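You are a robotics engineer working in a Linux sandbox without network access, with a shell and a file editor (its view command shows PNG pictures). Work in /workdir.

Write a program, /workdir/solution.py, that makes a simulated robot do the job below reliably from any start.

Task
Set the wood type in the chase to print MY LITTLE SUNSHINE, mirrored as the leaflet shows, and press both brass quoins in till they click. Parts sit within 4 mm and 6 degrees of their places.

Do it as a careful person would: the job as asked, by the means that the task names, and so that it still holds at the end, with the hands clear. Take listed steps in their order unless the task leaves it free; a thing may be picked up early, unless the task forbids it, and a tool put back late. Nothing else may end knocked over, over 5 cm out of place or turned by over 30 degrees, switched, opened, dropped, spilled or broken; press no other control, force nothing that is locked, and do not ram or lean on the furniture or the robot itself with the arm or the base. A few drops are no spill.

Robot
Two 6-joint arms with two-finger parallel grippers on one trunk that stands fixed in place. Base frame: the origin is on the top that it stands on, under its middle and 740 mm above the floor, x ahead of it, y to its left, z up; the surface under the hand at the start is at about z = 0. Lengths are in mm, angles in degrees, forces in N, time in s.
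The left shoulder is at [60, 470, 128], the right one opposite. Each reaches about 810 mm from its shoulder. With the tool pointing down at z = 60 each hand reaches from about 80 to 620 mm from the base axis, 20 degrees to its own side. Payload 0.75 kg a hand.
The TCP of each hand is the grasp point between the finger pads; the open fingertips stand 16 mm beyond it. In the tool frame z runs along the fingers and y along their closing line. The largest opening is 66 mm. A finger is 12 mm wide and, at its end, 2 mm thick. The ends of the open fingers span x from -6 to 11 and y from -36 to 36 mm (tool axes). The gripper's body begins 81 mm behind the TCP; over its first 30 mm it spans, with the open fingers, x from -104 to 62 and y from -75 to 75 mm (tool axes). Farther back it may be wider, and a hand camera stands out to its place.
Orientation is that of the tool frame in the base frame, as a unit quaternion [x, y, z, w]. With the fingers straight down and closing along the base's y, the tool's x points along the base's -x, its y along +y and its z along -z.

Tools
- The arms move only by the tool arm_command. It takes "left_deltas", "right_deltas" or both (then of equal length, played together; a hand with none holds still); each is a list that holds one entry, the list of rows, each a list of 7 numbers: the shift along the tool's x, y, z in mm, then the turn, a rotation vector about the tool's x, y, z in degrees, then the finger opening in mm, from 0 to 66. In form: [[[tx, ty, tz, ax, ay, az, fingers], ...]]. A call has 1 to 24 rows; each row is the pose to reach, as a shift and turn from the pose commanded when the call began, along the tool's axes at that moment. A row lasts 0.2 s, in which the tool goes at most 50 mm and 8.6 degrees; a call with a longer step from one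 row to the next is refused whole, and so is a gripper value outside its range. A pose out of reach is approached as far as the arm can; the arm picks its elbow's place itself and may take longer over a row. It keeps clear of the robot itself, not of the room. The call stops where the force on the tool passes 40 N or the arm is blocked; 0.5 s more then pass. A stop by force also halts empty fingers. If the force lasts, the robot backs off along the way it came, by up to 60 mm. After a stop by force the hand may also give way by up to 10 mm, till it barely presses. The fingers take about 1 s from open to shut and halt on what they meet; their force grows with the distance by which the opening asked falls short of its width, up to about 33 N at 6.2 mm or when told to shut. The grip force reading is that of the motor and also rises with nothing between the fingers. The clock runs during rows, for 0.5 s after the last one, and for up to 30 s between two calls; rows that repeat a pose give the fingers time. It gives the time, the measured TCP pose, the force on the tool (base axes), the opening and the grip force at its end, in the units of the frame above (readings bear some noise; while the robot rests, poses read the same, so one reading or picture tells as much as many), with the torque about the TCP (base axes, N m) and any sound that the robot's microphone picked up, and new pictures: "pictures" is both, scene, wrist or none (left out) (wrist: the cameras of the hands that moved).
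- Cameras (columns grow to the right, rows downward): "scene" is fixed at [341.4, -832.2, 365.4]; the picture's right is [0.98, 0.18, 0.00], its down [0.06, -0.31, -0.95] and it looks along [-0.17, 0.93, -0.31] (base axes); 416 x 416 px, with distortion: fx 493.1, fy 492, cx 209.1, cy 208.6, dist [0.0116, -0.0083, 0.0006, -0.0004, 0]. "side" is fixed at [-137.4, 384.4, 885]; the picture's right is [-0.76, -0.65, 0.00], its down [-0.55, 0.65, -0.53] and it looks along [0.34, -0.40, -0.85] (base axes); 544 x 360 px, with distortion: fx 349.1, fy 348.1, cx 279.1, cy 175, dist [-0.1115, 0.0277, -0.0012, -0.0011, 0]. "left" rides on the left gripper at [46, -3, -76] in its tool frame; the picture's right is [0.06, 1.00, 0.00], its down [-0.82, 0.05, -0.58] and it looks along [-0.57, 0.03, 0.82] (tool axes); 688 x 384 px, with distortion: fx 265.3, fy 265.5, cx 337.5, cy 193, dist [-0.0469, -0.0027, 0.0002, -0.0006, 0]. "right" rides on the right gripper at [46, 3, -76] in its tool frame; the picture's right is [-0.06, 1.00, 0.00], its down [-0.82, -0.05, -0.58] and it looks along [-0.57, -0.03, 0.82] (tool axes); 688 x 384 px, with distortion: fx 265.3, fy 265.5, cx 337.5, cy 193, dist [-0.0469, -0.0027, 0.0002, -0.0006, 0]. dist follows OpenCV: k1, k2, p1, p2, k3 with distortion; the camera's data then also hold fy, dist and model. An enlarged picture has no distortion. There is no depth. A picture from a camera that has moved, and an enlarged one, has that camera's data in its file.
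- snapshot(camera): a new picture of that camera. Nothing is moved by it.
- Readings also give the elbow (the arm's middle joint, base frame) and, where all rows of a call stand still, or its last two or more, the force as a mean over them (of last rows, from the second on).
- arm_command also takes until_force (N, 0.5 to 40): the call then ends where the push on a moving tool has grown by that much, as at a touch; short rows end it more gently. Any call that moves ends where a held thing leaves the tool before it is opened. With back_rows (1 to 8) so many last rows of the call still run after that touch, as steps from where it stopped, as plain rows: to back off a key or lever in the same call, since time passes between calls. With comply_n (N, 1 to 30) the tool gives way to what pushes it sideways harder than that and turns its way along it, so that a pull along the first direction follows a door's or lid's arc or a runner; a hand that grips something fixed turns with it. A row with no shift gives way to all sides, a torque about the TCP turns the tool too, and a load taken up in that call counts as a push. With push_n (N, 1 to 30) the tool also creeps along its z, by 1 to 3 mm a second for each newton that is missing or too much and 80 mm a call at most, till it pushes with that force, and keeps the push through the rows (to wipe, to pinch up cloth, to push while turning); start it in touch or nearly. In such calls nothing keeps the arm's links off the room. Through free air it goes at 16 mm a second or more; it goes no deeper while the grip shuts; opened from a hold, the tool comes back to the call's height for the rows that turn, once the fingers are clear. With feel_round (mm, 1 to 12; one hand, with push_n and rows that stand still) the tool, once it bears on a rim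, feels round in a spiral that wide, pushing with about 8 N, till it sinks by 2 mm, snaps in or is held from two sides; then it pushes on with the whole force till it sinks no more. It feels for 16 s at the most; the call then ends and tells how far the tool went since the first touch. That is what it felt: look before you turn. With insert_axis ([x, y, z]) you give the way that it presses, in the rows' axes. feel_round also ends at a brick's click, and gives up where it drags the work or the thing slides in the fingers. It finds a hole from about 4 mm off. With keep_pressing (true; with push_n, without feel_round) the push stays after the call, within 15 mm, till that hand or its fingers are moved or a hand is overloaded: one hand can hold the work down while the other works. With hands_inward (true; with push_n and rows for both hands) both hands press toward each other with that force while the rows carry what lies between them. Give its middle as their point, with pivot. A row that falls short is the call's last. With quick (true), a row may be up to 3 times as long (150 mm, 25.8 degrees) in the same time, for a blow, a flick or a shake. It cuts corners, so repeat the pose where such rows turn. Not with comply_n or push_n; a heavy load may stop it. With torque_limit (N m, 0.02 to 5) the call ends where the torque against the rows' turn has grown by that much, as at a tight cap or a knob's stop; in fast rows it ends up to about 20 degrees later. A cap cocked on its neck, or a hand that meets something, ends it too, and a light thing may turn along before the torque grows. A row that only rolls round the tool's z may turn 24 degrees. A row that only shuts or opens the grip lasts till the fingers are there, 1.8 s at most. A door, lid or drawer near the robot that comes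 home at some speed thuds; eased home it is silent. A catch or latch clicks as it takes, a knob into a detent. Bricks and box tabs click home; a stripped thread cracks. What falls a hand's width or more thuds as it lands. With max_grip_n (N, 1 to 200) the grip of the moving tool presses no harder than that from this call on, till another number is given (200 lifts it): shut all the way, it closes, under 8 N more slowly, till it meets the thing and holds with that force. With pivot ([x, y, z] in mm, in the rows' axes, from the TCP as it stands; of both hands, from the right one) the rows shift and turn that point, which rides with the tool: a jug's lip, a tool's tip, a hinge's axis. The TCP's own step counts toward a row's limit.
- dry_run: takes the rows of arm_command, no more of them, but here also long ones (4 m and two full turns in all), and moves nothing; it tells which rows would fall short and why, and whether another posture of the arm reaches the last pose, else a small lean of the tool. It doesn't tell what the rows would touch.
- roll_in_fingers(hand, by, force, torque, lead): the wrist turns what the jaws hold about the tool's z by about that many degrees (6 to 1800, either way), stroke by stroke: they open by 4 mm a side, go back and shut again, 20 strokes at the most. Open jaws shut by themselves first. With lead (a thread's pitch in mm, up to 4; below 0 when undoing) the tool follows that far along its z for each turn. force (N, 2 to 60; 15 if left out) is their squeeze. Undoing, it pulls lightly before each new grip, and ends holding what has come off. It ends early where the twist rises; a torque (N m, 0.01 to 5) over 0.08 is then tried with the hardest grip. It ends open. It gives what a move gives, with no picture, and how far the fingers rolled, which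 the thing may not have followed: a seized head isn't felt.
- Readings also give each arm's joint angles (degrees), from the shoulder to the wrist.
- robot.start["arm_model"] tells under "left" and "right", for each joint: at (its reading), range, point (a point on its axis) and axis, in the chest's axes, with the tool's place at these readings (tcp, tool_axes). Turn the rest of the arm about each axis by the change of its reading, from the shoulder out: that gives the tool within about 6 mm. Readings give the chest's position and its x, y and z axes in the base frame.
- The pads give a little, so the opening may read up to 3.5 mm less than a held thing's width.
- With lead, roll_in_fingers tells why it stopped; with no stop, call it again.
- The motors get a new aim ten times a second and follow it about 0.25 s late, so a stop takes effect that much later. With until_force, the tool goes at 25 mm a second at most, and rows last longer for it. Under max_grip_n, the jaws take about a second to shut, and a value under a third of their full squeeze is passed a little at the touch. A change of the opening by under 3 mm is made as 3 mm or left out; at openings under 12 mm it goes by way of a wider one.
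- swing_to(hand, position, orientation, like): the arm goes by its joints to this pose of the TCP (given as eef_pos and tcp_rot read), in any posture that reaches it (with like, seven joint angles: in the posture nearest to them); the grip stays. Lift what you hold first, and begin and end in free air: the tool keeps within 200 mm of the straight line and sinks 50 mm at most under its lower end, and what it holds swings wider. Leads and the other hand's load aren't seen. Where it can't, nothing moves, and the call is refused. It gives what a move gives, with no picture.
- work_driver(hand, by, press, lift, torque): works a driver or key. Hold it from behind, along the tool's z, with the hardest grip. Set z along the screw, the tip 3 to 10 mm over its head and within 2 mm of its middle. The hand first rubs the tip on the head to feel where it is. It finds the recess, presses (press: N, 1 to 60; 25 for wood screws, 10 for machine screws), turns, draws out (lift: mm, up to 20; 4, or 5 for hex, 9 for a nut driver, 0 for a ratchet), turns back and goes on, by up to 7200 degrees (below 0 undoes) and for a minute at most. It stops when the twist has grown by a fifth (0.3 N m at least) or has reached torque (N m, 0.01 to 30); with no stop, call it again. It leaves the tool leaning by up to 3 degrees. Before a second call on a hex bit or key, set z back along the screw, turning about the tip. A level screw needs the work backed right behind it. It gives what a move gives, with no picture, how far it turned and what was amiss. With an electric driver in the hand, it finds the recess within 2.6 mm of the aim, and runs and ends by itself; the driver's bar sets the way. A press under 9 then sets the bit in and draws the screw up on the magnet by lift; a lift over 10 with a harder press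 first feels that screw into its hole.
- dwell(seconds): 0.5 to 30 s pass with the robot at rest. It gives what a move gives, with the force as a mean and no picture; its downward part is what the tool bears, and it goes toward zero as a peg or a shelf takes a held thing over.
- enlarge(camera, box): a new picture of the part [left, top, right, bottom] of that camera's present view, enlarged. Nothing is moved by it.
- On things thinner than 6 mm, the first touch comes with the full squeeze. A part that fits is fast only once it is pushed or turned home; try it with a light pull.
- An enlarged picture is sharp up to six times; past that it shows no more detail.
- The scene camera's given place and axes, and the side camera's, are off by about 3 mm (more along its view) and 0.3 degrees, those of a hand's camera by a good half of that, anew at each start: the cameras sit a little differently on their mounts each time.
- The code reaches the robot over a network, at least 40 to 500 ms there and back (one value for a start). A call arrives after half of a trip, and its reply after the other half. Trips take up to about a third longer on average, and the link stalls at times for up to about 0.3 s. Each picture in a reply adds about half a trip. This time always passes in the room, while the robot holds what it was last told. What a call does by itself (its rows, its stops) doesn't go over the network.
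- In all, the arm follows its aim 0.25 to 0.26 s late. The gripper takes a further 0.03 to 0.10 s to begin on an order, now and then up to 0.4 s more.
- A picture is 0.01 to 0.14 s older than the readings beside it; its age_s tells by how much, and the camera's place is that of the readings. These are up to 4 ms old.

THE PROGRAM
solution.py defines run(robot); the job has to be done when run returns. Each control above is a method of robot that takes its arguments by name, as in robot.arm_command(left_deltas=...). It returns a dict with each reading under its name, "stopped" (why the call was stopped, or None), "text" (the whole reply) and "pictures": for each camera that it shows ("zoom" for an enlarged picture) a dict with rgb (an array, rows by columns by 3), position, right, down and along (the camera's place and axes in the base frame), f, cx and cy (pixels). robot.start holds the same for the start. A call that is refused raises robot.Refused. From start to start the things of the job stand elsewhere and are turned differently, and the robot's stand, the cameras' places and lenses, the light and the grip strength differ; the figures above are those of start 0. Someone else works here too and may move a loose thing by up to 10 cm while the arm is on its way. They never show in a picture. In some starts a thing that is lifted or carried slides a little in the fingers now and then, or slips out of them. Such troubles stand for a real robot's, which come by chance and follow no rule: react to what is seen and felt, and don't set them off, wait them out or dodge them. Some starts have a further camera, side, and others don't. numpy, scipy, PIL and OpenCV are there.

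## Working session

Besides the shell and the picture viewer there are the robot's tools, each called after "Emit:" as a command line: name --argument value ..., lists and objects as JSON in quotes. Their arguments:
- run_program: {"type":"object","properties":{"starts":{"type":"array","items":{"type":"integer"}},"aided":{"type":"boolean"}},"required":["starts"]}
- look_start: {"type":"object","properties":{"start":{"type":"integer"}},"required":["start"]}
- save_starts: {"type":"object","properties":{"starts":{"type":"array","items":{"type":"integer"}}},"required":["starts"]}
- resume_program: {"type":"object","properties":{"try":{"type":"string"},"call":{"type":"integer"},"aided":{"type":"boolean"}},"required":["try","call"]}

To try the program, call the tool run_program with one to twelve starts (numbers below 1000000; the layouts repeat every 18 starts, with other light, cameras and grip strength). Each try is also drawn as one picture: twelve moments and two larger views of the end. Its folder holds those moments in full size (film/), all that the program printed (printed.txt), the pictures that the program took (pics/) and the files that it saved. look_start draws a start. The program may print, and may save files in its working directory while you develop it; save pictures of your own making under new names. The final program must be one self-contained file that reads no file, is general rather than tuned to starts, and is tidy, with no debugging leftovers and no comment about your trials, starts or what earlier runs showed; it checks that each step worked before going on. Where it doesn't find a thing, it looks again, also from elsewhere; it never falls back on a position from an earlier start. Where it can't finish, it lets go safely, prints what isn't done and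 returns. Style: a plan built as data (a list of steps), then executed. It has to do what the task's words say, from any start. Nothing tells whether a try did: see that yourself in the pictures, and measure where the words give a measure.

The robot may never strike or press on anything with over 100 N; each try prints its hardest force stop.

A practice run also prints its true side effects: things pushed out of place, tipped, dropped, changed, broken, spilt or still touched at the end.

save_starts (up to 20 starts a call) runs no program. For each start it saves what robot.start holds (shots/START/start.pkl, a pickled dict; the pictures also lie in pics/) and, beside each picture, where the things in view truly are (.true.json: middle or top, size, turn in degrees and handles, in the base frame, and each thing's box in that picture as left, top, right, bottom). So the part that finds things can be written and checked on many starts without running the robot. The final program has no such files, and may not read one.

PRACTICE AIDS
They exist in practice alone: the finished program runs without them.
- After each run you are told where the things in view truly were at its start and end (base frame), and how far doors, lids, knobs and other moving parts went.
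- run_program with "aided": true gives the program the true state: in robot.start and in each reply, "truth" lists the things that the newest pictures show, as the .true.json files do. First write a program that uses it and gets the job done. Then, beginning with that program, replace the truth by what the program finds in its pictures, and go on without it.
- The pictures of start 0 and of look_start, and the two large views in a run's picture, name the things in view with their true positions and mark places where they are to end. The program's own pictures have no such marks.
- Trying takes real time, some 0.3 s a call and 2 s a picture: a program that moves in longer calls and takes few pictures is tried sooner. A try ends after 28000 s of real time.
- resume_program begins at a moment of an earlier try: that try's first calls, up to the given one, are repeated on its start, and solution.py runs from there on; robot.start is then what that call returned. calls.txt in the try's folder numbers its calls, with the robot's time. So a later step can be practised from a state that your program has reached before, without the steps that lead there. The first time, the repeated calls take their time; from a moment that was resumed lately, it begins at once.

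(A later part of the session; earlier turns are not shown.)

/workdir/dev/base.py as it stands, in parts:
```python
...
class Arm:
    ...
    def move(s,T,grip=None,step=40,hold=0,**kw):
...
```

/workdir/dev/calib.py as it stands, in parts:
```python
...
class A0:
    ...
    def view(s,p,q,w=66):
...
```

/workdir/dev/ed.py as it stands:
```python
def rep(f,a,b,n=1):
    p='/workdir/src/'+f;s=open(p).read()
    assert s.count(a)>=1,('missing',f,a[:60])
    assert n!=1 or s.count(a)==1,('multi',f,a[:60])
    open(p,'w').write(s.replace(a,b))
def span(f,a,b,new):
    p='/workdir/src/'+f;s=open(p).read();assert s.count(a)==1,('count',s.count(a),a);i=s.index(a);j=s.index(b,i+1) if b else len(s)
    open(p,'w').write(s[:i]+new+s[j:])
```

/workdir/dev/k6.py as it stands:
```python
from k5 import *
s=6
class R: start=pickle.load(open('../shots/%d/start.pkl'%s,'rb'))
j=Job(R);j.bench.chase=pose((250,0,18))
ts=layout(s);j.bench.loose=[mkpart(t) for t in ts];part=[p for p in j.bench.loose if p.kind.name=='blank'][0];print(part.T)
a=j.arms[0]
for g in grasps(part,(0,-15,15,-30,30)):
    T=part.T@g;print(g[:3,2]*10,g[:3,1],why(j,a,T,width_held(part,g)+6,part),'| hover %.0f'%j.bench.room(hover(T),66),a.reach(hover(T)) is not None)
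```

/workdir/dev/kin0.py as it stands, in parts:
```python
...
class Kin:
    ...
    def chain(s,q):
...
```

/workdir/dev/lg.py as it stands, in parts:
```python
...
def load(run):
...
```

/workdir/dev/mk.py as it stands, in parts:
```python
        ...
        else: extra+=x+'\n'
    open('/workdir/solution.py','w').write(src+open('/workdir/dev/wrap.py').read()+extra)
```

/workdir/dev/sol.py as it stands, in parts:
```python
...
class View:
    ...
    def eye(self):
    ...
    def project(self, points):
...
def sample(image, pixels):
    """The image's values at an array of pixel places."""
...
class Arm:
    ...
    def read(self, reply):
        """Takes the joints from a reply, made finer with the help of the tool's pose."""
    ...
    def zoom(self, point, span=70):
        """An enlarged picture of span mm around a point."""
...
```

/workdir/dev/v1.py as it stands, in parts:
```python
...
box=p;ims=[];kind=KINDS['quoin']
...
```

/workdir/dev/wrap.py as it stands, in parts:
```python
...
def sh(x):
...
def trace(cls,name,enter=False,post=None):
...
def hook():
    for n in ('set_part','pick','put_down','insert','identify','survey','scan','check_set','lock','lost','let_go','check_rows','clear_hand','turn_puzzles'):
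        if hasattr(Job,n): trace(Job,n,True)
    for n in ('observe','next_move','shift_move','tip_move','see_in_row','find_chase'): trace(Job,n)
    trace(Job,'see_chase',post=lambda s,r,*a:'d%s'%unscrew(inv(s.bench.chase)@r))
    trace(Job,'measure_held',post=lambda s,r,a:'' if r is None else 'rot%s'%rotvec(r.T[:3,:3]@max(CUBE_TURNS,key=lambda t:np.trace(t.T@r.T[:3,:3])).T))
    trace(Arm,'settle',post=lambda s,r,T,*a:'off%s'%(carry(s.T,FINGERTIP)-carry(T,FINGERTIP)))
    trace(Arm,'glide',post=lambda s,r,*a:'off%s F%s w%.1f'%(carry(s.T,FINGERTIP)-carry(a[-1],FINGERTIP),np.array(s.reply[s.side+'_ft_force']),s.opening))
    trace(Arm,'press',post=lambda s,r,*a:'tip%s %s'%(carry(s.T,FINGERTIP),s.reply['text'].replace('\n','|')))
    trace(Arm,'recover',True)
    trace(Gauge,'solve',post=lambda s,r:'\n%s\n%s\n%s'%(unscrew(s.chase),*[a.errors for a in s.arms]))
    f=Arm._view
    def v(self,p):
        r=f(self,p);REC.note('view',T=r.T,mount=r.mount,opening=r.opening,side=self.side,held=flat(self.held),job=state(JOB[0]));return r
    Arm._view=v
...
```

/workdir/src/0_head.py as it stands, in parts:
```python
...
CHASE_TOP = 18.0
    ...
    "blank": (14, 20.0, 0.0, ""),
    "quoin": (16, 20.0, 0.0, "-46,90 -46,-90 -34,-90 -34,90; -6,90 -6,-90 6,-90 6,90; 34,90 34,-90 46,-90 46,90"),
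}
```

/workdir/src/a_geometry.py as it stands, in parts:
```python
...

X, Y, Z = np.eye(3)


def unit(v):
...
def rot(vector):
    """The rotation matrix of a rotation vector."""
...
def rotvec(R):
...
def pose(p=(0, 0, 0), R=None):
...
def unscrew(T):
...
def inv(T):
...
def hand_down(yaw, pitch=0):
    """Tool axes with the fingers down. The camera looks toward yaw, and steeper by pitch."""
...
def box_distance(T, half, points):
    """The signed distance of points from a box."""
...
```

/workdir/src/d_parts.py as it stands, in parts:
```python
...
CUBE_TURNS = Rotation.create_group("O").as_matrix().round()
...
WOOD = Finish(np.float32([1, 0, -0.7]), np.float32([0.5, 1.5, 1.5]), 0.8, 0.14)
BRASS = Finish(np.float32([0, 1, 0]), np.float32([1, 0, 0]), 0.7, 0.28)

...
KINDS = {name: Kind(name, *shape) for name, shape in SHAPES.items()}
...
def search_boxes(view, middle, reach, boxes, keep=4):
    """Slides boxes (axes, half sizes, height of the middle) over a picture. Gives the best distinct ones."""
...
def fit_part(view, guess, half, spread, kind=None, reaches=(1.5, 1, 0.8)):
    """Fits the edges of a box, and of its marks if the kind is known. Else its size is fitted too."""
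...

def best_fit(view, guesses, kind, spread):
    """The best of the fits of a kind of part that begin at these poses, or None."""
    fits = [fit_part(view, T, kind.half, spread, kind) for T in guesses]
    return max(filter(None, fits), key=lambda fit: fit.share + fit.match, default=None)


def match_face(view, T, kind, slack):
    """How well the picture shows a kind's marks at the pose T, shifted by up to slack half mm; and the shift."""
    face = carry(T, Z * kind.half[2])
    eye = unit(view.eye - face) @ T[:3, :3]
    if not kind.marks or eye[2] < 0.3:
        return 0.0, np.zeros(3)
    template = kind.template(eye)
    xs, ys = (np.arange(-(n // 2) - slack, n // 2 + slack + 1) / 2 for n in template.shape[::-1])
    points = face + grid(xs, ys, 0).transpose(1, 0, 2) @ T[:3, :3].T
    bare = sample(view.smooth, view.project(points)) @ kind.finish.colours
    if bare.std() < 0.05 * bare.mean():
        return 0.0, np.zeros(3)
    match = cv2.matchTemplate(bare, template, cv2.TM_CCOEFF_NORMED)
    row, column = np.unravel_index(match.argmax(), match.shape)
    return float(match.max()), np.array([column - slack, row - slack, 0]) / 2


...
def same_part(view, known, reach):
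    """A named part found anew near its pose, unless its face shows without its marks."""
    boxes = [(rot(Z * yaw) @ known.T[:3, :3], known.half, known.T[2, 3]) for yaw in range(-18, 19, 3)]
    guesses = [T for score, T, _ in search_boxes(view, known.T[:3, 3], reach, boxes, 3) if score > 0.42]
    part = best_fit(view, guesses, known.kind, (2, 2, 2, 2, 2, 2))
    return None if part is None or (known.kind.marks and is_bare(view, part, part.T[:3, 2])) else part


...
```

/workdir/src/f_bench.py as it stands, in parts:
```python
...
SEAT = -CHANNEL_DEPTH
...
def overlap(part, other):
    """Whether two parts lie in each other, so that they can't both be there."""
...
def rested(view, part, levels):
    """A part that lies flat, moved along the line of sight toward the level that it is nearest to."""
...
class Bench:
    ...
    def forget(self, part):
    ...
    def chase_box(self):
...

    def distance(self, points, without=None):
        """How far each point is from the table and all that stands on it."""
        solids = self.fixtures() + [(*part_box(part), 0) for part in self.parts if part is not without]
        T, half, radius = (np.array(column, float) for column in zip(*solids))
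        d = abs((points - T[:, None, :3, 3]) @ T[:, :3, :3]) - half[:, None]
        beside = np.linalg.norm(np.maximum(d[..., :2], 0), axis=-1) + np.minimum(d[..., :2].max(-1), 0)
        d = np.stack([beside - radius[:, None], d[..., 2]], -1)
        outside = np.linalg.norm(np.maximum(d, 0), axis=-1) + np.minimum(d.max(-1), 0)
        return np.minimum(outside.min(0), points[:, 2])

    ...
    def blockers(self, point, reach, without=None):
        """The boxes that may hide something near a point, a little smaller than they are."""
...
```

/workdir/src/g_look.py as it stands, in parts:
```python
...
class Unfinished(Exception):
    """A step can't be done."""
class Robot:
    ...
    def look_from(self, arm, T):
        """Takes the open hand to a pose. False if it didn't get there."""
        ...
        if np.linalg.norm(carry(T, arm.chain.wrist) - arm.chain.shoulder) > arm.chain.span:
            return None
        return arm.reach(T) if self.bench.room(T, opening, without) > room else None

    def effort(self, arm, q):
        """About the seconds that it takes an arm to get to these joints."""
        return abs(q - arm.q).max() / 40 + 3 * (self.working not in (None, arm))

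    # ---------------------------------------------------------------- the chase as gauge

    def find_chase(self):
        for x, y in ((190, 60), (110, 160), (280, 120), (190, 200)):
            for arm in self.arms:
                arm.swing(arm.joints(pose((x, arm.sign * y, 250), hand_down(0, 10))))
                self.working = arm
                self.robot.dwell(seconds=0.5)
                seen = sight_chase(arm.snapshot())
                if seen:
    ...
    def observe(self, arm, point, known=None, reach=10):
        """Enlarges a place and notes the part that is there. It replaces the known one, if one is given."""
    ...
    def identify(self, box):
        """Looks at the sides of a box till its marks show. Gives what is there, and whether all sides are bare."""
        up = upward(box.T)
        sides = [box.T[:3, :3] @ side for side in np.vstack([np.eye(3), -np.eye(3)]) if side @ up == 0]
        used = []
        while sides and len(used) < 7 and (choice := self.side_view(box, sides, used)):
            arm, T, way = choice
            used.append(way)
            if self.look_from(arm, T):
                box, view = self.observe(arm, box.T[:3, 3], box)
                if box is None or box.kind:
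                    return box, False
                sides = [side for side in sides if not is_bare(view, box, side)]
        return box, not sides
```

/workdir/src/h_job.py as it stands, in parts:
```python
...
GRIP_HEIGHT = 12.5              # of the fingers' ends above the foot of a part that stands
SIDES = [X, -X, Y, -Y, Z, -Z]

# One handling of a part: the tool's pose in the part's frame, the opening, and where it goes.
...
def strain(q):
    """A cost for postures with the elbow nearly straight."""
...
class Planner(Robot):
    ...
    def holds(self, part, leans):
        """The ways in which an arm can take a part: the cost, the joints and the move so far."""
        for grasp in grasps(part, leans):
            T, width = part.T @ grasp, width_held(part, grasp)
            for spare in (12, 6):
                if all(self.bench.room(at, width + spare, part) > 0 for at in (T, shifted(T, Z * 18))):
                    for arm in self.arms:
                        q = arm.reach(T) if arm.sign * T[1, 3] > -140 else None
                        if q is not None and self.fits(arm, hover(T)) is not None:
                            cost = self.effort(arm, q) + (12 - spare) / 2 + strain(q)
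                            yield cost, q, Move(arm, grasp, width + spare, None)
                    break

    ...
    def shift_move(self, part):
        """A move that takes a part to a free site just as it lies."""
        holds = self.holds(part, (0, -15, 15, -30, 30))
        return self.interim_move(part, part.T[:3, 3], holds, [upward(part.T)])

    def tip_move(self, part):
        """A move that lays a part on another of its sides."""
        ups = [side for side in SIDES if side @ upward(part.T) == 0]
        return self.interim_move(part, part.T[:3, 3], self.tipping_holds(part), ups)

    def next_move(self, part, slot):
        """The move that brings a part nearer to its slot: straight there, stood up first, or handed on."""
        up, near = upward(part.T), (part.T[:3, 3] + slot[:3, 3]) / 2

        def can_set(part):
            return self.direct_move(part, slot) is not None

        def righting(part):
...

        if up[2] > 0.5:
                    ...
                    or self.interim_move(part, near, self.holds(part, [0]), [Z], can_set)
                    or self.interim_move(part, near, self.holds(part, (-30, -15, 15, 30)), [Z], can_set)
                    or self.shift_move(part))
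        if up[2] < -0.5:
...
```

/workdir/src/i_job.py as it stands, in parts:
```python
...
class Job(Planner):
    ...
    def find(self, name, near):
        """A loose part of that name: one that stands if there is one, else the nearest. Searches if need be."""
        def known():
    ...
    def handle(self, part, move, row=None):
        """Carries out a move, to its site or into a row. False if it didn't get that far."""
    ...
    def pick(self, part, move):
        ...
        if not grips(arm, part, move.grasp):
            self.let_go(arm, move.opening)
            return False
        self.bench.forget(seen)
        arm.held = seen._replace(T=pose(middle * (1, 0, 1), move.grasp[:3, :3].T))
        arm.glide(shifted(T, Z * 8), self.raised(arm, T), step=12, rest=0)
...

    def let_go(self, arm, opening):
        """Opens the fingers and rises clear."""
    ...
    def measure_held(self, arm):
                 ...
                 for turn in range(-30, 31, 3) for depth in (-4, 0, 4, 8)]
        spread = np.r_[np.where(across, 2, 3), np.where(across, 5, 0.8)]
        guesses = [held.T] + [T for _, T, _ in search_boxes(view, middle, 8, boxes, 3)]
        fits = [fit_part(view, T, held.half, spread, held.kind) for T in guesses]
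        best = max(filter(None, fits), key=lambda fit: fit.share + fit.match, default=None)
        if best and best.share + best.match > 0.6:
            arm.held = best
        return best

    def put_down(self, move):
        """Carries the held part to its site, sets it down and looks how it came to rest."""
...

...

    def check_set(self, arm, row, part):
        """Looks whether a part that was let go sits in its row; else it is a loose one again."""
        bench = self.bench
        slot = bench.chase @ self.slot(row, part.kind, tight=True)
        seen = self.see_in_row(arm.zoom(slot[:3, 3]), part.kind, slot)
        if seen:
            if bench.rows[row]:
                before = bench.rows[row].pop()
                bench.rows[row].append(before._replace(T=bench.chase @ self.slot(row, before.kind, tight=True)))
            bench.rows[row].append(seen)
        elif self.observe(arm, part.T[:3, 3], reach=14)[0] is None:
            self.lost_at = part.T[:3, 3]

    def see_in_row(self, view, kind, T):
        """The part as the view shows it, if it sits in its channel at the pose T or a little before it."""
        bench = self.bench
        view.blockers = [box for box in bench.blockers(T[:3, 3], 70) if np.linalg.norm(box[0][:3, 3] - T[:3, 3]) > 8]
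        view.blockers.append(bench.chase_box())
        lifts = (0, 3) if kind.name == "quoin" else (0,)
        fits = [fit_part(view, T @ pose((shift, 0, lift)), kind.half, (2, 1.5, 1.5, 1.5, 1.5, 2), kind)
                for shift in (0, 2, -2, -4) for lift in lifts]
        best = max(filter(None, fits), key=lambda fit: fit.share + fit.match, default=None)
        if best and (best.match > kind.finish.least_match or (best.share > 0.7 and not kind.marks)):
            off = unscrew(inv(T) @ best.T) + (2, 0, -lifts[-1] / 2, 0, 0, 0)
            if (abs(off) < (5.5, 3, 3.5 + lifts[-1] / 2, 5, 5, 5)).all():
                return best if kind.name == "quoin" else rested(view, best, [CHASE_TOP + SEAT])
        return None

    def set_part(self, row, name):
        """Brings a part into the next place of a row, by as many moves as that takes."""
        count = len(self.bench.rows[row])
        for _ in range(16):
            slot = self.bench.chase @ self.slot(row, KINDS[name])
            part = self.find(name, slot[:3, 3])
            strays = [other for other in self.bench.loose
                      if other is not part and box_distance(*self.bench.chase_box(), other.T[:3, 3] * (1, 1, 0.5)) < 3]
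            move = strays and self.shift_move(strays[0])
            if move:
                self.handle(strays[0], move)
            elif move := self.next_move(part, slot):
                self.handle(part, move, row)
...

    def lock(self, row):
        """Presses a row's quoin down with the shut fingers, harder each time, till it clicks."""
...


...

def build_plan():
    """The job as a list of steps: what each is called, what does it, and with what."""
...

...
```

View /workdir/dev/a.png

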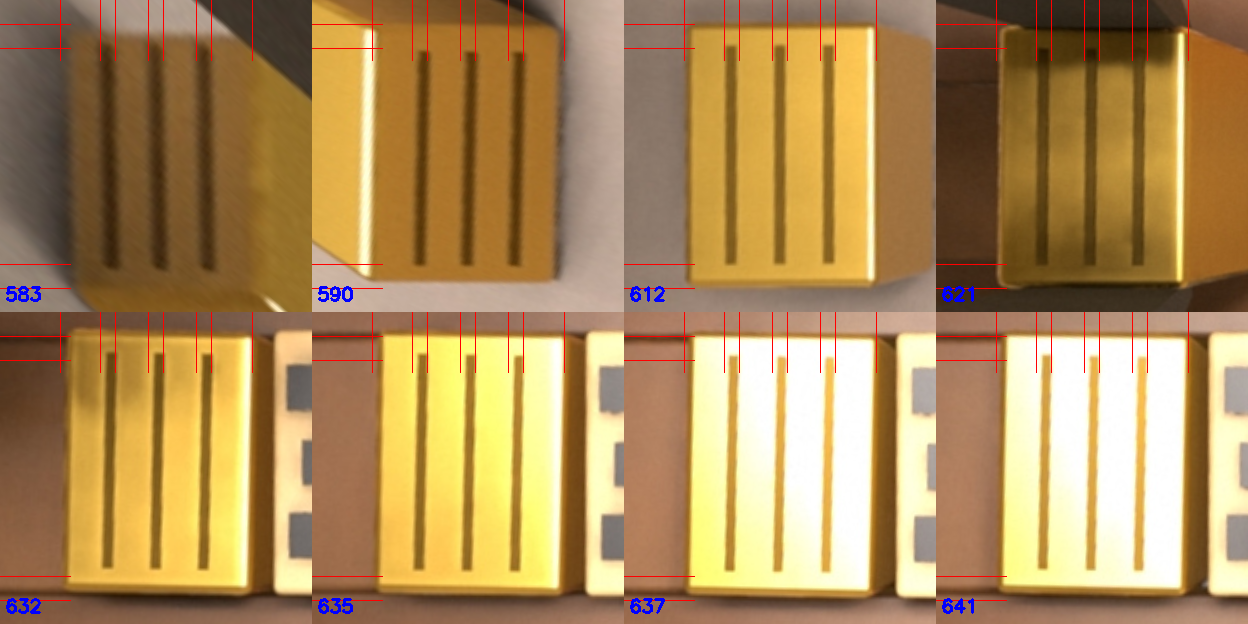

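```bash
cd /workdir/dev; cat > e1.py <<'E'
from ed import *
rep('0_head.py','"-46,90 -46,-90 -34,-90 -34,90; -6,90 -6,-90 6,-90 6,90; 34,90 34,-90 46,-90 46,90"','"-44,90 -44,-90 -36,-90 -36,90; -4,90 -4,-90 4,-90 4,90; 36,90 36,-90 44,-90 44,90"')
rep('d_parts.py','''    bare = sample(view.smooth, view.project(points)) @ kind.finish.colours
''','''    bare = cv2.GaussianBlur(sample(view.smooth, view.project(points)) @ kind.finish.colours, (0, 0), 0.6)
''')
rep('d_parts.py','bare.std() < 0.05 * bare.mean()','bare.std() < 0.04 * bare.mean()')
E
python e1.py; python mk.py; python q2.py | grep -v '^\[' | awk '$3==0' | head -20; python q3.py | grep -v '<None.*m0.00> | <quoin'
```

```text
632 0 0 <quoin [262.2  51.1  20.1] tilt2 h s0.73 m0.76> [-1.1 -0.4  0.1 -0.2 -1.7  1.1]
632 2 0 <quoin [262.5  47.4  20. ] tilt1 h s1.00 m0.54> [ 2.7 -0.1  0.   0.9 -0.7  0.8]
632 -2 0 <quoin [262.2  51.2  20.1] tilt2 h s0.73 m0.76> [-1.1 -0.3  0.1 -0.2 -1.6  1.1]
632 -4 0 <quoin [262.4  54.5  20.5] tilt5 h s0.74 m0.51> [-4.4 -0.1  0.5  1.3 -4.5  0.5]
633 0 0 <quoin [262.2  51.3  20. ] tilt1 h s0.83 m0.77> [-1.2 -0.4 -0.  -0.2 -1.2  1. ]
633 2 0 <quoin [262.4  47.5  20. ] tilt1 h s1.00 m0.56> [ 2.6 -0.2 -0.   0.6 -0.1  0.8]
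633 -2 0 <quoin [262.2  51.3  19.9] tilt1 h s0.83 m0.77> [-1.3 -0.4 -0.1 -0.2 -1.2  1. ]
633 -4 0 <quoin [262.3  54.4  20.2] tilt6 h s0.78 m0.51> [-4.3 -0.3  0.2  0.8 -5.5  0.7]
635 0 0 <quoin [262.3  51.2  20. ] tilt2 h s0.96 m0.88> [-1.1 -0.2  0.   0.4 -2.   0.9]
635 2 0 <quoin [262.5  47.3  20.3] tilt1 h s1.00 m0.51> [ 2.7 -0.1  0.3  0.8 -0.6  0.7]
635 -2 0 <quoin [262.3  51.2  20. ] tilt2 h s0.93 m0.88> [-1.1 -0.2 -0.   0.4 -1.9  0.9]
635 -4 0 <quoin [262.3  54.5  20.6] tilt4 h s0.68 m0.61> [-4.5 -0.3  0.6  0.4 -4.2  0.8]
637 0 0 <quoin [262.2  52.1  17.3] tilt0 h s1.00 m0.92> [-2.  -0.4 -2.7  0.4 -0.1  0.9]
637 2 0 <quoin [262.2  48.1  18.3] tilt1 h s0.88 m0.40> [ 2.  -0.3 -1.7 -0.1  1.1  1.1]
637 -2 0 <quoin [262.1  52.1  17.3] tilt0 h s1.00 m0.92> [-2.  -0.4 -2.7  0.4 -0.   1. ]
637 -4 0 <quoin [262.3  55.4  18.1] tilt3 h s0.61 m0.52> [-5.3 -0.3 -1.9  1.3 -3.1  0.7]
641 0 0 <quoin [262.   52.4  16.7] tilt2 h s0.72 m0.94> [-2.3 -0.5 -3.3  0.6  1.7  0.9]
641 2 0 <quoin [262.2  48.2  17.2] tilt1 h s0.92 m0.39> [ 1.9 -0.4 -2.8  0.6  1.3  0.9]
641 -2 0 <quoin [262.   52.4  16.7] tilt2 h s0.72 m0.94> [-2.4 -0.5 -3.3  0.5  1.8  0.9]
641 -4 0 <quoin [262.2  55.7  17.6] tilt3 h s0.81 m0.51> [-5.6 -0.3 -2.4  1.9 -1.7  0.7]
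13 583 <quoin [359.8 -40.7  15.1] tilt0 h s0.89 m0.84> | - | was (<quoin [359.8 -40.8  15.1] tilt90 yaw-148 h s0.93 m0.84> V)
13 590 <quoin [358.7  42.1  15.3] tilt1 h s0.80 m0.99> | - | was (<quoin [358.7  41.6  15. ] tilt90 yaw-151 h s0.77 m0.84> V)
13 610 <quoin [399.   80.7  15.6] tilt1 h s1.00 m0.87> | <quoin [399.   80.7  15.6] tilt1 h s1.00 m0.87> | was (<quoin [397.1  79.5  16.7] tilt0 yaw-60 h s1.00 m0.93> V)
13 612 <quoin [400.7  81.7  14.7] tilt1 h s0.92 m0.92> | <quoin [400.7  81.7  14.7] tilt1 h s0.94 m0.92> | was (<quoin [400.2  81.4  16.4] tilt0 yaw121 h s0.95 m0.89> V)
13 633 <quoin [262.6  51.5  19.9] tilt3 h s0.68 m0.78> | - | was (<quoin [262.6  51.6  19.9] tilt0 yaw1 h s0.73 m0.81> V)
13 635 <None [261.5  63.3  19.1] tilt5 h[22.  22.5 17. ] s0.89 m0.00> | None | was (<None [262.4  66.2  18.2] tilt0 yaw-179 h[18.9 22.1 15.1] s0.86 m0.0
12 60 <quoin [386.5  34.5  14.9] tilt1 h s0.85 m0.91> | - | was (<quoin [386.4  34.5  15. ] tilt90 yaw-143 h s0.85 m0.88> V)
12 111 <None [438.9  49.1  14. ] tilt1 h[19.6 21.9 15.5] s0.83 m0.00> | - | was (<quoin [439.2  49.9  14.7] tilt90 yaw97 h s0.80 m0.72> V)
```

```bash
cd /workdir/dev; sed -i 's/for g in grasps(part,(0,-15,15,-30,30)):/for g in grasps(part,(-15,15,-20,20,-25,25,-30,30)):/' k6.py; python k6.py | cut -c1-220; python - <<'E'
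import pickle
s=pickle.load(open('/workdir/shots/6/start.pkl','rb'));print(s['arm_model']['right']['range'])
E
```

```text
[[  0.1   1.    0.    7. ]
 [ -1.    0.1   0.  -99. ]
 [  0.    0.    1.   10. ]
 [  0.    0.    0.    1. ]]
[ 0.  -2.6 -9.7] [1. 0. 0.] room -15.0 at [  0. -75. -70.] -> [ 18.4 -22.4  96.3] all -15.0 q [  90.1   15.2  111.6   18.    56.  -106.5] True | hover 10 True
[ 0.   2.6 -9.7] [-1. -0. -0.] room -13.2 at [-25.  75. -70.] -> [  3.9 -23.9 102.8] all -13.2 q [106.1  15.9 110.7 -17.5  57.4 110.1] True | hover -8 True
[ 2.6  0.  -9.7] [0. 1. 0.] room -25.4 at [  45.  -45. -160.] -> [-46.9 -16.6 171.6] all -25.4 q [  97.9   23.4   98.4    0.5   73.2 -178.4] False | hover -18 False
[-2.6  0.  -9.7] [-0. -1. -0.] room -13.9 at [-116.   26. -108.] -> [-27.7 -17.8 163.1] all -13.9 q [ 98.5   7.2 123.7  -1.1  34.2   3.3] True | hover 9 True
[ 0.   2.6 -9.7] [1. 0. 0.] room -15.5 at [ 22. -75. -70.] -> [ -4.7 -24.8 100.5] all -15.5 q [107.   16.2 110.5 -17.6  57.5 -69. ] True | hover -8 True
[ 0.  -2.6 -9.7] [-1. -0. -0.] room -15.5 at [ 22.  75. -70.] -> [  3.  -24.  100.5] all -15.5 q [ 89.2  15.6 111.5  18.1  56.1  72.6] True | hover 12 True
[-2.6  0.  -9.7] [0. 1. 0.] room 10.7 at [ -2.2 -14.   16. ] -> [  -6.6 -104.    11.2] all 10.7 q [  98.5    6.5  125.1   -1.2   33.4 -176.6] False | hover 46 False
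[ 2.6  0.  -9.7] [-0. -1. -0.] room -33.2 at [ -68.   13. -100.] -> [-16.4  -0.8 106.2] all -33.2 q [97.9 24.5 96.8  0.5 73.7  1.6] True | hover -22 True
[ 0.  -3.4 -9.4] [1. 0. 0.] room -13.1 at [-25. -75. -70.] -> [  2.2 -24.1 102.9] all -13.1 q [  87.4   16.2  111.4   23.5   57.8 -112.3] True | hover 12 True
[ 0.   3.4 -9.4] [-1. -0. -0.] room -13.1 at [-25.  75. -70.] -> [ -3.9 -24.7 102.9] all -13.1 q [108.8  17.  110.1 -22.7  59.5 115.5] True | hover -7 True
[ 3.4  0.  -9.4] [0. 1. 0.] room -36.0 at [  45.  -45. -160.] -> [-48.3  -3.1 163.5] all -36.0 q [  97.8   26.8   93.7    0.6   79.4 -178.5] False | hover -26 False
[-3.4  0.  -9.4] [-0. -1. -0.] room -0.9 at [-104.   26.  -85.] -> [-25.9 -34.6 144. ] all -0.9 q [ 98.6   5.2 127.9  -2.   27.    4.2] True | hover 22 True
[ 0.   3.4 -9.4] [1. 0. 0.] room -15.6 at [ 22. -75. -70.] -> [-12.3 -25.6  99.8] all -15.6 q [109.6  17.5 109.9 -22.7  59.6 -63.6] True | hover -6 True
[ 0.  -3.4 -9.4] [-1. -0. -0.] room -16.2 at [ 22.  75. -70.] -> [ 10.7 -23.2  99.8] all -16.2 q [ 86.5  16.6 111.3  23.5  57.8  66.8] True | hover 12 True
[-3.4  0.  -9.4] [0. 1. 0.] room 10.2 at [ -2.2 -14.   16. ] -> [  -6.6 -103.8   10.7] all 10.2 q [  98.7    4.6  129.3   -2.1   26.1 -175.7] False | hover 54 False
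[ 3.4  0.  -9.4] [-0. -1. -0.] room -34.9 at [ -45.   45. -160.] -> [-48.9   2.5 161.5] all -34.9 q [97.8 28.  92.1  0.6 79.9  1.5] True | hover -23 True
[ 0.  -4.2 -9.1] [1. 0. 0.] room -13.7 at [-25. -75. -70.] -> [ 10.1 -23.3 102.3] all -13.7 q [  84.8   17.5  111.    28.6   60.  -117.6] True | hover 13 True
[ 0.   4.2 -9.1] [-1. -0. -0.] room -13.7 at [-25.  75. -70.] -> [-11.7 -25.6 102.3] all -13.7 q [111.3  18.5 109.4 -27.4  62.  120.4] True | hover -7 True
[ 4.2  0.  -9.1] [0. 1. 0.] room -32.9 at [ 60.   0. -68.] -> [ -2.3 -10.8  64.5] all -32.9 q [  97.7   30.4   89.     0.7   85.5 -178.5] False | hover -30 False
[-4.2  0.  -9.1] [-0. -1. -0.] room 9.8 at [  8.2 -14.   16. ] -> [  21.3 -100.7   10.3] all 9.8 q [ 98.8   3.6 132.   -3.5  19.5   5.9] True | hover 36 True
[ 0.   4.2 -9.1] [1. 0. 0.] room -12.5 at [  45.  -75. -100.] -> [-11.7 -25.6 135.4] all -12.5 q [112.1  19.  109.2 -27.4  62.1 -58.7] True | hover -8 True
[ 0.  -4.2 -9.1] [-1. -0. -0.] room -15.1 at [ 22.  75. -70.] -> [ 18.2 -22.4  98.5] all -15.1 q [ 83.9  18.  110.9  28.5  60.   61.5] True | hover 13 True
[-4.2  0.  -9.1] [0. 1. 0.] room 9.8 at [ -2.2 -14.   16. ] -> [  -6.6 -103.7   10.3] all 8.8 q [  98.8    3.1  133.4   -3.8   18.5 -173.9] False | hover 53 False
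[ 4.2  0.  -9.1] [-0. -1. -0.] room -30.3 at [ -50.   13. -105.] -> [-16.5  -0.2  99.8] all -30.3 q [97.7 31.6 87.5  0.7 86.   1.5] True | hover -20 True
[ 0.  -5.  -8.7] [1. 0. 0.] room -15.0 at [-25. -75. -70.] -> [ 17.8 -22.5 101. ] all -15.0 q [  82.3   19.   110.6   33.1   62.5 -122.5] True | hover 15 True
[ 0.   5.  -8.7] [-1. -0. -0.] room -13.8 at [ -45.   75. -100.] -> [-17.2 -26.1 137. ] all -13.8 q [113.7  20.2 108.7 -31.7  64.8 124.9] True | hover -8 True
[ 5.   0.  -8.7] [0. 1. 0.] room -36.8 at [ 60.   0. -68.] -> [-2.7 -6.6 56.7] all -36.8 q [  97.7   34.    84.3    0.8   91.6 -178.6] False | hover -28 False
[-5.   0.  -8.7] [-0. -1. -0.] room 9.4 at [  8.2 -14.   16. ] -> [  21.2 -100.5    9.9] all 6.7 q [ 99.    2.4 136.   -7.3  11.8   9.7] False | hover 51 True
[ 0.   5.  -8.7] [1. 0. 0.] room -14.9 at [  45.  -75. -100.] -> [-22.3 -26.7 134. ] all -14.9 q [114.4  20.8 108.4 -31.6  64.9 -54.3] True | hover -11 True
[ 0.  -5.  -8.7] [-1. -0. -0.] room -10.5 at [ 22.  75. -70.] -> [ 25.6 -21.6  96.5] all -10.5 q [ 81.5  19.6 110.4  33.1  62.6  56.7] True | hover 15 True
[-5.   0.  -8.7] [0. 1. 0.] room 9.4 at [ -2.2 -14.   16. ] -> [  -6.6 -103.5    9.9] all -3.5 q [  99.     2.1  137.3   -8.2   10.7 -169.4] False | hover 51 False
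[ 5.   0.  -8.7] [-0. -1. -0.] room -25.2 at [ -50.  -13. -105.] -> [ 8.7  9.7 90.8] all -25.2 q [97.7 35.2 82.7  0.8 92.   1.4] True | hover -21 True
[[-175.0, 175.0], [-104.0, 70.0], [0.0, 0.0], [2.0, 178.0], [-175.0, 175.0], [-105.0, 126.0], [-175.0, 175.0]]
```

```bash
cd /workdir/dev; cat > e1.py <<'E'
from ed import *
rep('d_parts.py','np.float32([1, 0, 0]), 0.7, 0.28)','np.float32([1, 0, 0]), 0.66, 0.28)')
rep('h_job.py','''SIDES = [X, -X, Y, -Y, Z, -Z]
''','''LEANS = (-13, 13, -19, 19, -25, 25, -31, 31)      # of a hand that has no room to come straight down
''')
rep('a_geometry.py','''X, Y, Z = np.eye(3)
''','''X, Y, Z = np.eye(3)
SIDES = [X, -X, Y, -Y, Z, -Z]
''')
rep('g_look.py','for side in np.vstack([np.eye(3), -np.eye(3)]) if','for side in SIDES if')
rep('h_job.py','self.holds(part, (0, -15, 15, -30, 30))','self.holds(part, (0, *LEANS))')
rep('h_job.py','self.holds(part, (-30, -15, 15, 30))','self.holds(part, LEANS)')
rep('h_job.py','''                            cost = self.effort(arm, q) + (12 - spare) / 2 + strain(q)
''','''                            cost = self.effort(arm, q) + (12 - spare) / 2 + strain(q)
''')
rep('g_look.py','''    # ---------------------------------------------------------------- the chase as gauge
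''','''    def look_over(self, point):
        """Brings a hand camera above a point, from another side each time. Gives the arm that is there."""
        options = []
        for arm, yaw in itertools.product(self.arms, range(-90, 181, 90)):
            T = pose(point - hand_down(yaw) @ (-10, 0, 75), hand_down(yaw))
            q = self.fits(arm, T, room=10) if arm.sign * T[1, 3] > -140 else None
            if q is not None:
                options.append((self.effort(arm, q), arm, T))
        for _, arm, T in sorted(options, key=lambda option: option[0]):
            if self.look_from(arm, T):
                yield arm

    # ---------------------------------------------------------------- the chase as gauge
''')
rep('i_job.py','''            self.let_go(arm, move.opening)
            return False
        self.bench.forget(seen)
''','''            if part.kind is None:
                self.bench.forget(seen)
            self.let_go(arm, move.opening)
            return False
        self.bench.forget(seen)
''')
span('i_job.py','    def check_set(','    def lock(','''    def check_set(self, arm, row, part):
        """Looks whether a part that was let go sits in its row; else it is a loose one again."""
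        slot = self.bench.chase @ self.slot(row, part.kind, tight=True)
        for arm in itertools.chain([arm], itertools.islice(self.look_over(slot[:3, 3]), 2)):
            seen = self.see_in_row(arm.zoom(slot[:3, 3]), part.kind, slot)
            if seen:
                return self.add_to_row(row, seen)
        if self.observe(arm, part.T[:3, 3], reach=14)[0] is None:
            self.lost_at = part.T[:3, 3]

    def add_to_row(self, row, part):
        """Notes a part as set. The one before it has been pushed tight by it."""
        bench = self.bench
        bench.loose = [other for other in bench.loose if not overlap(part, other)]
        if bench.rows[row]:
            before = bench.rows[row].pop()
            bench.rows[row].append(before._replace(T=bench.chase @ self.slot(row, before.kind, tight=True)))
        bench.rows[row].append(part)

    def see_in_row(self, view, kind, slot):
        """The part as the view shows it, if it sits in a slot."""
        bench = self.bench
        view.blockers = [box for box in bench.blockers(slot[:3, 3], 70)
                         if np.linalg.norm(box[0][:3, 3] - slot[:3, 3]) > 8] + [bench.chase_box()]
        guesses = [slot @ pose(X * shift) for shift in (0, 2, -2, -4)]
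        guesses.append(slot @ pose(match_face(view, slot, kind, 8)[1]))
        part = best_fit(view, guesses, kind, (2, 1.5, 1.5, 1.5, 1.5, 2))
        if part and sits(part, slot) and (part.match > kind.finish.least_match if kind.marks else part.share > 0.7):
            return rested(view, part, [CHASE_TOP + SEAT])
        return None

    def set_part(self, row, name):
        """Brings a part into the next place of a row, by as many moves as that takes."""
        bench, count = self.bench, len(self.bench.rows[row])
        for _ in range(16):
            slot = bench.chase @ self.slot(row, KINDS[name])
            part = self.find(name, slot[:3, 3])
            strays = [other for other in bench.loose if other.kind and other is not part and bench.on_chase(other)]
            if sits(part, bench.chase @ self.slot(row, part.kind, tight=True)):
                self.add_to_row(row, part)
            elif move := strays and self.shift_move(strays[0]):
                self.handle(strays[0], move)
            elif move := self.next_move(part, slot):
                self.handle(part, move, row)
            else:
                raise Unfinished(f"no hand can take the {name}")
            if len(bench.rows[row]) > count:
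                return
        raise Unfinished(f"the {name} didn't go into its place")

''')
rep('f_bench.py','''    def distance(self, points''','''    def on_chase(self, part):
        return box_distance(*self.chase_box(), part.T[:3, 3] * (1, 1, 0)) < 3

    def distance(self, points''')
rep('i_job.py','''def build_plan():''','''def sits(part, slot):
    """Whether a part stands down in its channel, the right way round, at a slot or a little before it."""
    offs = [unscrew(inv(slot) @ part.T @ pose(R=rot(Z * turn))) for turn in (0, 180 * part.kind.symmetric)]
    return any((abs(off + (2, 0, 1, 0, 0, 0)) < (5.5, 3, 5, 5, 5, 5)).all() for off in offs)


def build_plan():''')
span('i_job.py','''        spread = np.r_[np.where(across, 2, 3)''','''    def put_down''','''        guesses = [held.T] + [T for _, T, _ in search_boxes(view, middle, 8, boxes, 3)]
        best = best_fit(view, guesses, held, np.r_[np.where(across, 2, 3), np.where(across, 5, 0.8)])
        if best and best.share + best.match > 0.6:
            arm.held = best

''')
span('d_parts.py','def best_fit(','def match_face','''def best_fit(view, guesses, part, spread):
    """The best of the fits of such a part that begin at these poses, or None."""
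    fits = [fit_part(view, T, part.half, spread, part.kind) for T in guesses]
    return max(filter(None, fits), key=lambda fit: fit.share + fit.match, default=None)


''')
rep('d_parts.py','best_fit(view, guesses, known.kind,','best_fit(view, guesses, known,')
rep('i_job.py','''self.see_in_row(arm.zoom(slot[:3, 3]), part.kind, slot)''','''self.see_in_row(arm.zoom(slot[:3, 3]), part, slot)''')
rep('i_job.py','''    def see_in_row(self, view, kind, slot):
        """The part as the view shows it, if it sits in a slot."""
        bench = self.bench
''','''    def see_in_row(self, view, part, slot):
        """The part as the view shows it, if it sits in a slot."""
        bench, kind = self.bench, part.kind
''')
rep('i_job.py','part = best_fit(view, guesses, kind, (2, 1.5','part = best_fit(view, guesses, part, (2, 1.5')
E
python e1.py; python - <<'E'
p='/workdir/dev/wrap.py';s=open(p).read()
a=s.index("    trace(Job,'measure_held'");b=s.index("\n",a)
s=s[:a]+"""    trace(Job,'measure_held',post=lambda s,r,a:sh(a.held)+' rot%s'%rotvec(a.held.T[:3,:3]@max(CUBE_TURNS,key=lambda t:np.trace(t.T@a.held.T[:3,:3])).T))"""+s[b:]
open(p,'w').write(s)
E
python mk.py dev resume=012:20
```

```text
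resume /workdir/runs/012_start21 call 532
```

Emit:
resume_program --try "012_start21" --call 532

```text
start 21: the program ran to its end; ended at 1038 s after 104 calls; force stops 0; side effects: none; picture: runs/014_start21/film.png
truly, at the start (base frame, mm): letter m type block middle [88.0, -210.0, 12.0], turned 146.0 degrees; letter y type block middle [360.0, -122.0, 19.0], turned -10.0 degrees; blank spacing block middle [389.0, -412.0, 10.0], turned 139.0 degrees; letter l type block middle [181.0, 273.0, 19.0], turned 92.0 degrees; letter i type block middle [362.0, 308.0, 19.0], turned -131.0 degrees; letter t type block middle [357.0, -262.0, 19.0], turned 50.0 degrees; letter t type block middle [343.0, 73.0, 19.0], turned -174.0 degrees; letter l type block middle [169.0, 311.0, 19.0], turned 146.0 degrees; letter e type block middle [360.0, 6.0, 19.0], turned -8.0 degrees; letter s type block middle [331.0, -65.0, 19.0], turned -171.0 degrees; letter u type block middle [263.0, 294.0, 19.0], turned 83.0 degrees; letter n type block middle [239.0, -140.0, 19.0], turned 61.0 degrees; letter s type block middle [441.0, -75.0, 19.0], turned -17.0 degrees; letter h type block middle [214.0, 338.0, 19.0], turned -71.0 degrees; letter i type block middle [460.0, 113.0, 19.0], turned 15.0 degrees; letter n type block middle [131.0, -153.0, 12.0], turned -55.0 degrees
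truly, at the end (base frame, mm): letter m type block middle [274.0, -93.0, 22.0], turned -90.0 degrees; letter y type block middle [275.0, -75.0, 22.0], turned -90.0 degrees; blank spacing block middle [275.0, -59.0, 20.0], turned 90.0 degrees; letter l type block middle [275.0, -44.0, 22.0], turned -90.0 degrees; letter i type block middle [227.0, -16.0, 22.0], turned 90.0 degrees; letter t type block middle [275.0, -1.0, 22.0], turned -90.0 degrees; letter t type block middle [275.0, -17.0, 22.0], turned -90.0 degrees; letter l type block middle [275.0, 14.0, 22.0], turned -90.0 degrees; letter e type block middle [275.0, 28.0, 22.0], turned -90.0 degrees; letter s type block middle [227.0, -95.0, 22.0], turned -90.0 degrees; letter u type block middle [227.0, -79.0, 22.0], turned -90.0 degrees; letter n type block middle [227.0, -63.0, 22.0], turned 90.0 degrees; letter s type block middle [227.0, -47.0, 22.0], turned -90.0 degrees; letter h type block middle [227.0, -31.0, 22.0], turned -90.0 degrees; letter i type block middle [275.0, -31.0, 22.0], turned -90.0 degrees; letter n type block middle [227.0, -2.0, 22.0], turned 90.0 degrees
Not done (the quoin didn't click): press the quoin of row 1 in; set the quoin of row 2; press the quoin of row 2 in; take the hands clear
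```

```bash
cd /workdir/runs/014_start21; grep -v -e settle trace.txt | cut -c1-900 | tail -n 32
```

```text
 607  982.8    glide T[404.7  82.7  35. ] -> None off[-1.   0.8 -1.9] F[ 3.1 -1.9  5.5] w32.9 
 611  987.6    glide T[404.7  82.7  43. ] T[404.7  82.7  76.7] -> None off[-0.2  0.1 -0.3] F[-0.5  0.9 -8.8] w21.1 
 611  987.6   pick -> True  
 611  987.6   insert <left ax[-0. -1. -0.] z[ 0.  0. -1.] o34 siteNone> 0
 613  991.0    measure_held left -> None <quoin [ 4.3  1.  19.4] tilt179 yaw-90 h s0.89 m0.58> rot[ 1.   0.6 -0.1] 
 614  991.0    see_chase left -> T[238.5   3.8  17.9] d[-0.3 -0.1 -0.1 -0.2  0.7  0.1] 
 615  993.0    glide T[264.6  59.9  66.5] -> None off[-1.1  0.2 -0.2] F[-9.7 13.8 -1.6] w21.1 
 616  994.6    glide T[264.5  59.9  51.5] -> None off[-0.6  1.7 -1.2] F[ 0.4 -2.2  6. ] w21.1 
 617  996.6    glide T[264.5  52.2  51.5] -> None off[-0.5  0.2 -0.1] F[-6.5 12.   0.5] w21.1 
 619 1001.0    glide T[264.4  55.5  43.5] T[269.9  55.6  42.4] T[266.3  55.5  37.2] T[263.7  55.5  36.8] -> None off[-1.1 -1.7  2.6] F[ 11.1 -20.6  -2.2] w21.1 
 619 1001.0    let_go left 33.99999330130044
 622 1004.7     glide T[262.4  54.   53.2] T[262.4  54.   94.2] -> None off[-0.4  0.1  0.9] F[-0.7  0.3 -8.6] w34.0 
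 622 1004.7    check_set left 0 <quoin [261.4  49.6  20.5] tilt0 yaw0 h s0.89 m0.58>
 623 1004.7     see_in_row V <quoin [261.4  49.6  20.5] tilt0 yaw0 h s0.89 m0.58> T[262.6  50.1  20. ] -> None  
 625 1006.5     see_in_row V <quoin [261.4  49.6  20.5] tilt0 yaw0 h s0.89 m0.58> T[262.6  50.1  20. ] -> <quoin [262.1  51.1  20. ] tilt0 yaw0 h s0.97 m0.88>  
 625 1006.5  === step 21 press the quoin of row 1 in wall 150
 625 1006.5  lock 0
 627 1012.4   glide T[265.1  51.1  52. ] -> None off[-0.2  1.8 -1. ] F[ 2.1 -2.3  5.7] w0.0 
 629 1015.2   glide T[265.1  51.1  44. ] -> None off[-1.3  1.7  0.9] F[ 1.8 -2.   9.9] w0.0 
 630 1019.8    TEXT ['heard: snap']
 630 1019.8   press 14 -> False tip[261.1  51.2  27.3] t: 1019.8|left_eef_pos: [267.6, 40.0, 48.1]|left_tcp_rot: [-0.054, 0.998, -0.042, -0.016]|left_ft_force: [-1.3, 2.5, 17.1]|left_mean force: [0.24, 1.13, 17.89]|left_torque: [0.48, 0.22, -0.1]|left_grip_width: 0.4|left_finger_force: 3.2|left_joint angles: [62.7, 27.2, 0.0, 86.5, 4.2, 62.7, 67.0]|left_elbow: [146.9, 301.1, 367.9]|right_eef_pos: [246.2, -373.9, 231.8]|right_tcp_rot: [-0.005, 1.0, -0.003, 0.025]|right_ft_force: [-0.4, -0.5, 0.3]|right_mean force: [0.05, 0.1, -0.14]|right_torque: [-0.02, 0.0, -0.01]|right_grip_width: 34.0|right_finger_force: 0.1|right_joint angles: [28.9, -30.0, 0.0, 117.4, -1.7, 90.3, 28.3]|right_elbow: [-26.1, -517.9, 418.0]|left joints allow a turn about the tool's z of: [240.0, -100.0]|chest position: [0.1, 0.3, 127.9]|chest axes: [[1.0, 0.0, 0.0002], [0.0, 1.0, 0.0], [-0.0002, 0.0, 1.0]]|heard: snap 
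 631 1024.4   press 22 -> False tip[261.3  50.6  27.1] t: 1024.4|left_eef_pos: [267.8, 39.5, 48.0]|left_tcp_rot: [-0.053, 0.997, -0.045, -0.014]|left_ft_force: [-0.1, 3.0, 26.2]|left_mean force: [0.57, 2.2, 26.39]|left_torque: [0.8, 0.5, -0.14]|left_grip_width: 0.4|left_finger_force: 2.6|left_joint angles: [62.7, 27.0, 0.0, 86.8, 4.1, 62.2, 67.0]|left_elbow: [147.2, 302.0, 367.9]|right_eef_pos: [246.2, -373.9, 231.8]|right_tcp_rot: [-0.005, 1.0, -0.003, 0.025]|right_ft_force: [0.6, 0.3, 0.0]|right_mean force: [0.01, -0.01, 0.02]|right_torque: [-0.01, 0.01, -0.03]|right_grip_width: 34.0|right_finger_force: 0.0|right_joint angles: [28.9, -30.0, 0.0, 117.4, -1.7, 90.3, 28.3]|right_elbow: [-26.1, -517.9, 418.0]|left joints allow a turn about the tool's z of: [240.0, -100.0]|chest position: [0.1, 0.3, 127.9]|chest axes: [[1.0, 0.0, 0.0002], [0.0, 1.0, 0.0], [-0.0002, 0.0, 1.0]] 
 632 1029.0   press 28 -> False tip[261.7  49.9  27.2] t: 1029.0|left_eef_pos: [268.2, 38.9, 48.2]|left_tcp_rot: [-0.053, 0.997, -0.048, -0.012]|left_ft_force: [0.6, 3.0, 33.1]|left_mean force: [-0.04, 4.04, 33.13]|left_torque: [0.92, 0.5, -0.19]|left_grip_width: 0.4|left_finger_force: 2.9|left_joint angles: [62.8, 26.9, 0.0, 87.0, 4.1, 61.7, 67.0]|left_elbow: [147.2, 302.0, 367.9]|right_eef_pos: [246.2, -373.9, 231.8]|right_tcp_rot: [-0.005, 1.0, -0.003, 0.025]|right_ft_force: [-0.4, 0.5, -1.3]|right_mean force: [0.07, 0.07, -0.01]|right_torque: [-0.01, 0.05, -0.01]|right_grip_width: 34.0|right_finger_force: 0.1|right_joint angles: [28.9, -30.0, 0.0, 117.4, -1.7, 90.3, 28.3]|right_elbow: [-26.1, -517.9, 418.0]|left joints allow a turn about the tool's z of: [240.0, -100.0]|chest position: [0.1, 0.3, 127.9]|chest axes: [[1.0, 0.0, 0.0003], [0.0, 1.0, 0.0001], [-0.0003, -0.0001, 1.0]] 
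 633 1033.5   press 30 -> False tip[261.8  48.9  27.1] t: 1033.5|left_eef_pos: [268.3, 38.0, 48.2]|left_tcp_rot: [-0.053, 0.997, -0.05, -0.011]|left_ft_force: [-3.3, 8.9, 34.9]|left_mean force: [-1.54, 6.78, 35.39]|left_torque: [0.99, 0.51, -0.2]|left_grip_width: 0.4|left_finger_force: 2.9|left_joint angles: [62.8, 26.9, 0.0, 87.1, 4.1, 61.3, 67.0]|left_elbow: [146.0, 302.0, 369.0]|right_eef_pos: [246.2, -373.9, 231.8]|right_tcp_rot: [-0.005, 1.0, -0.003, 0.025]|right_ft_force: [-0.8, -0.7, -0.2]|right_mean force: [-0.07, -0.05, -0.02]|right_torque: [0.02, -0.07, -0.01]|right_grip_width: 34.0|right_finger_force: 0.1|right_joint angles: [28.9, -30.0, 0.0, 117.4, -1.7, 90.3, 28.3]|right_elbow: [-26.1, -517.9, 418.0]|left joints allow a turn about the tool's z of: [240.0, -100.0]|chest position: [0.1, 0.3, 127.9]|chest axes: [[1.0, 0.0, 0.0003], [0.0, 1.0, 0.0001], [-0.0003, -0.0001, 1.0]] 
 633 1033.5   recover
 634 1035.6    glide T[264.6  49.2  88.2] -> None off[ -2.9   3.1 -32. ] F[-0.3  2.8 -7.5] w0.0 
 635 1037.6    glide T[262.   51.7 101.1] -> None off[ 0.6 -3.1  9.5] F[-0.1  0.9 -8.6] w0.0 
 636 1038.4  end wall 228
 636 1038.4  loose <A [306.6 219.5  17.9] tilt0 yaw3 h s0.93 m0.93>
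 636 1038.4  loose <R [366.1 275.1  18.1] tilt0 yaw-3 h s0.83 m0.97>
 636 1038.4  loose <O [367.8 163.4  17.4] tilt0 yaw-177 h s0.91 m0.97>
 636 1038.4  loose <quoin [363.2 -39.9  14.8] tilt90 yaw-29 h s0.99 m0.90>
```

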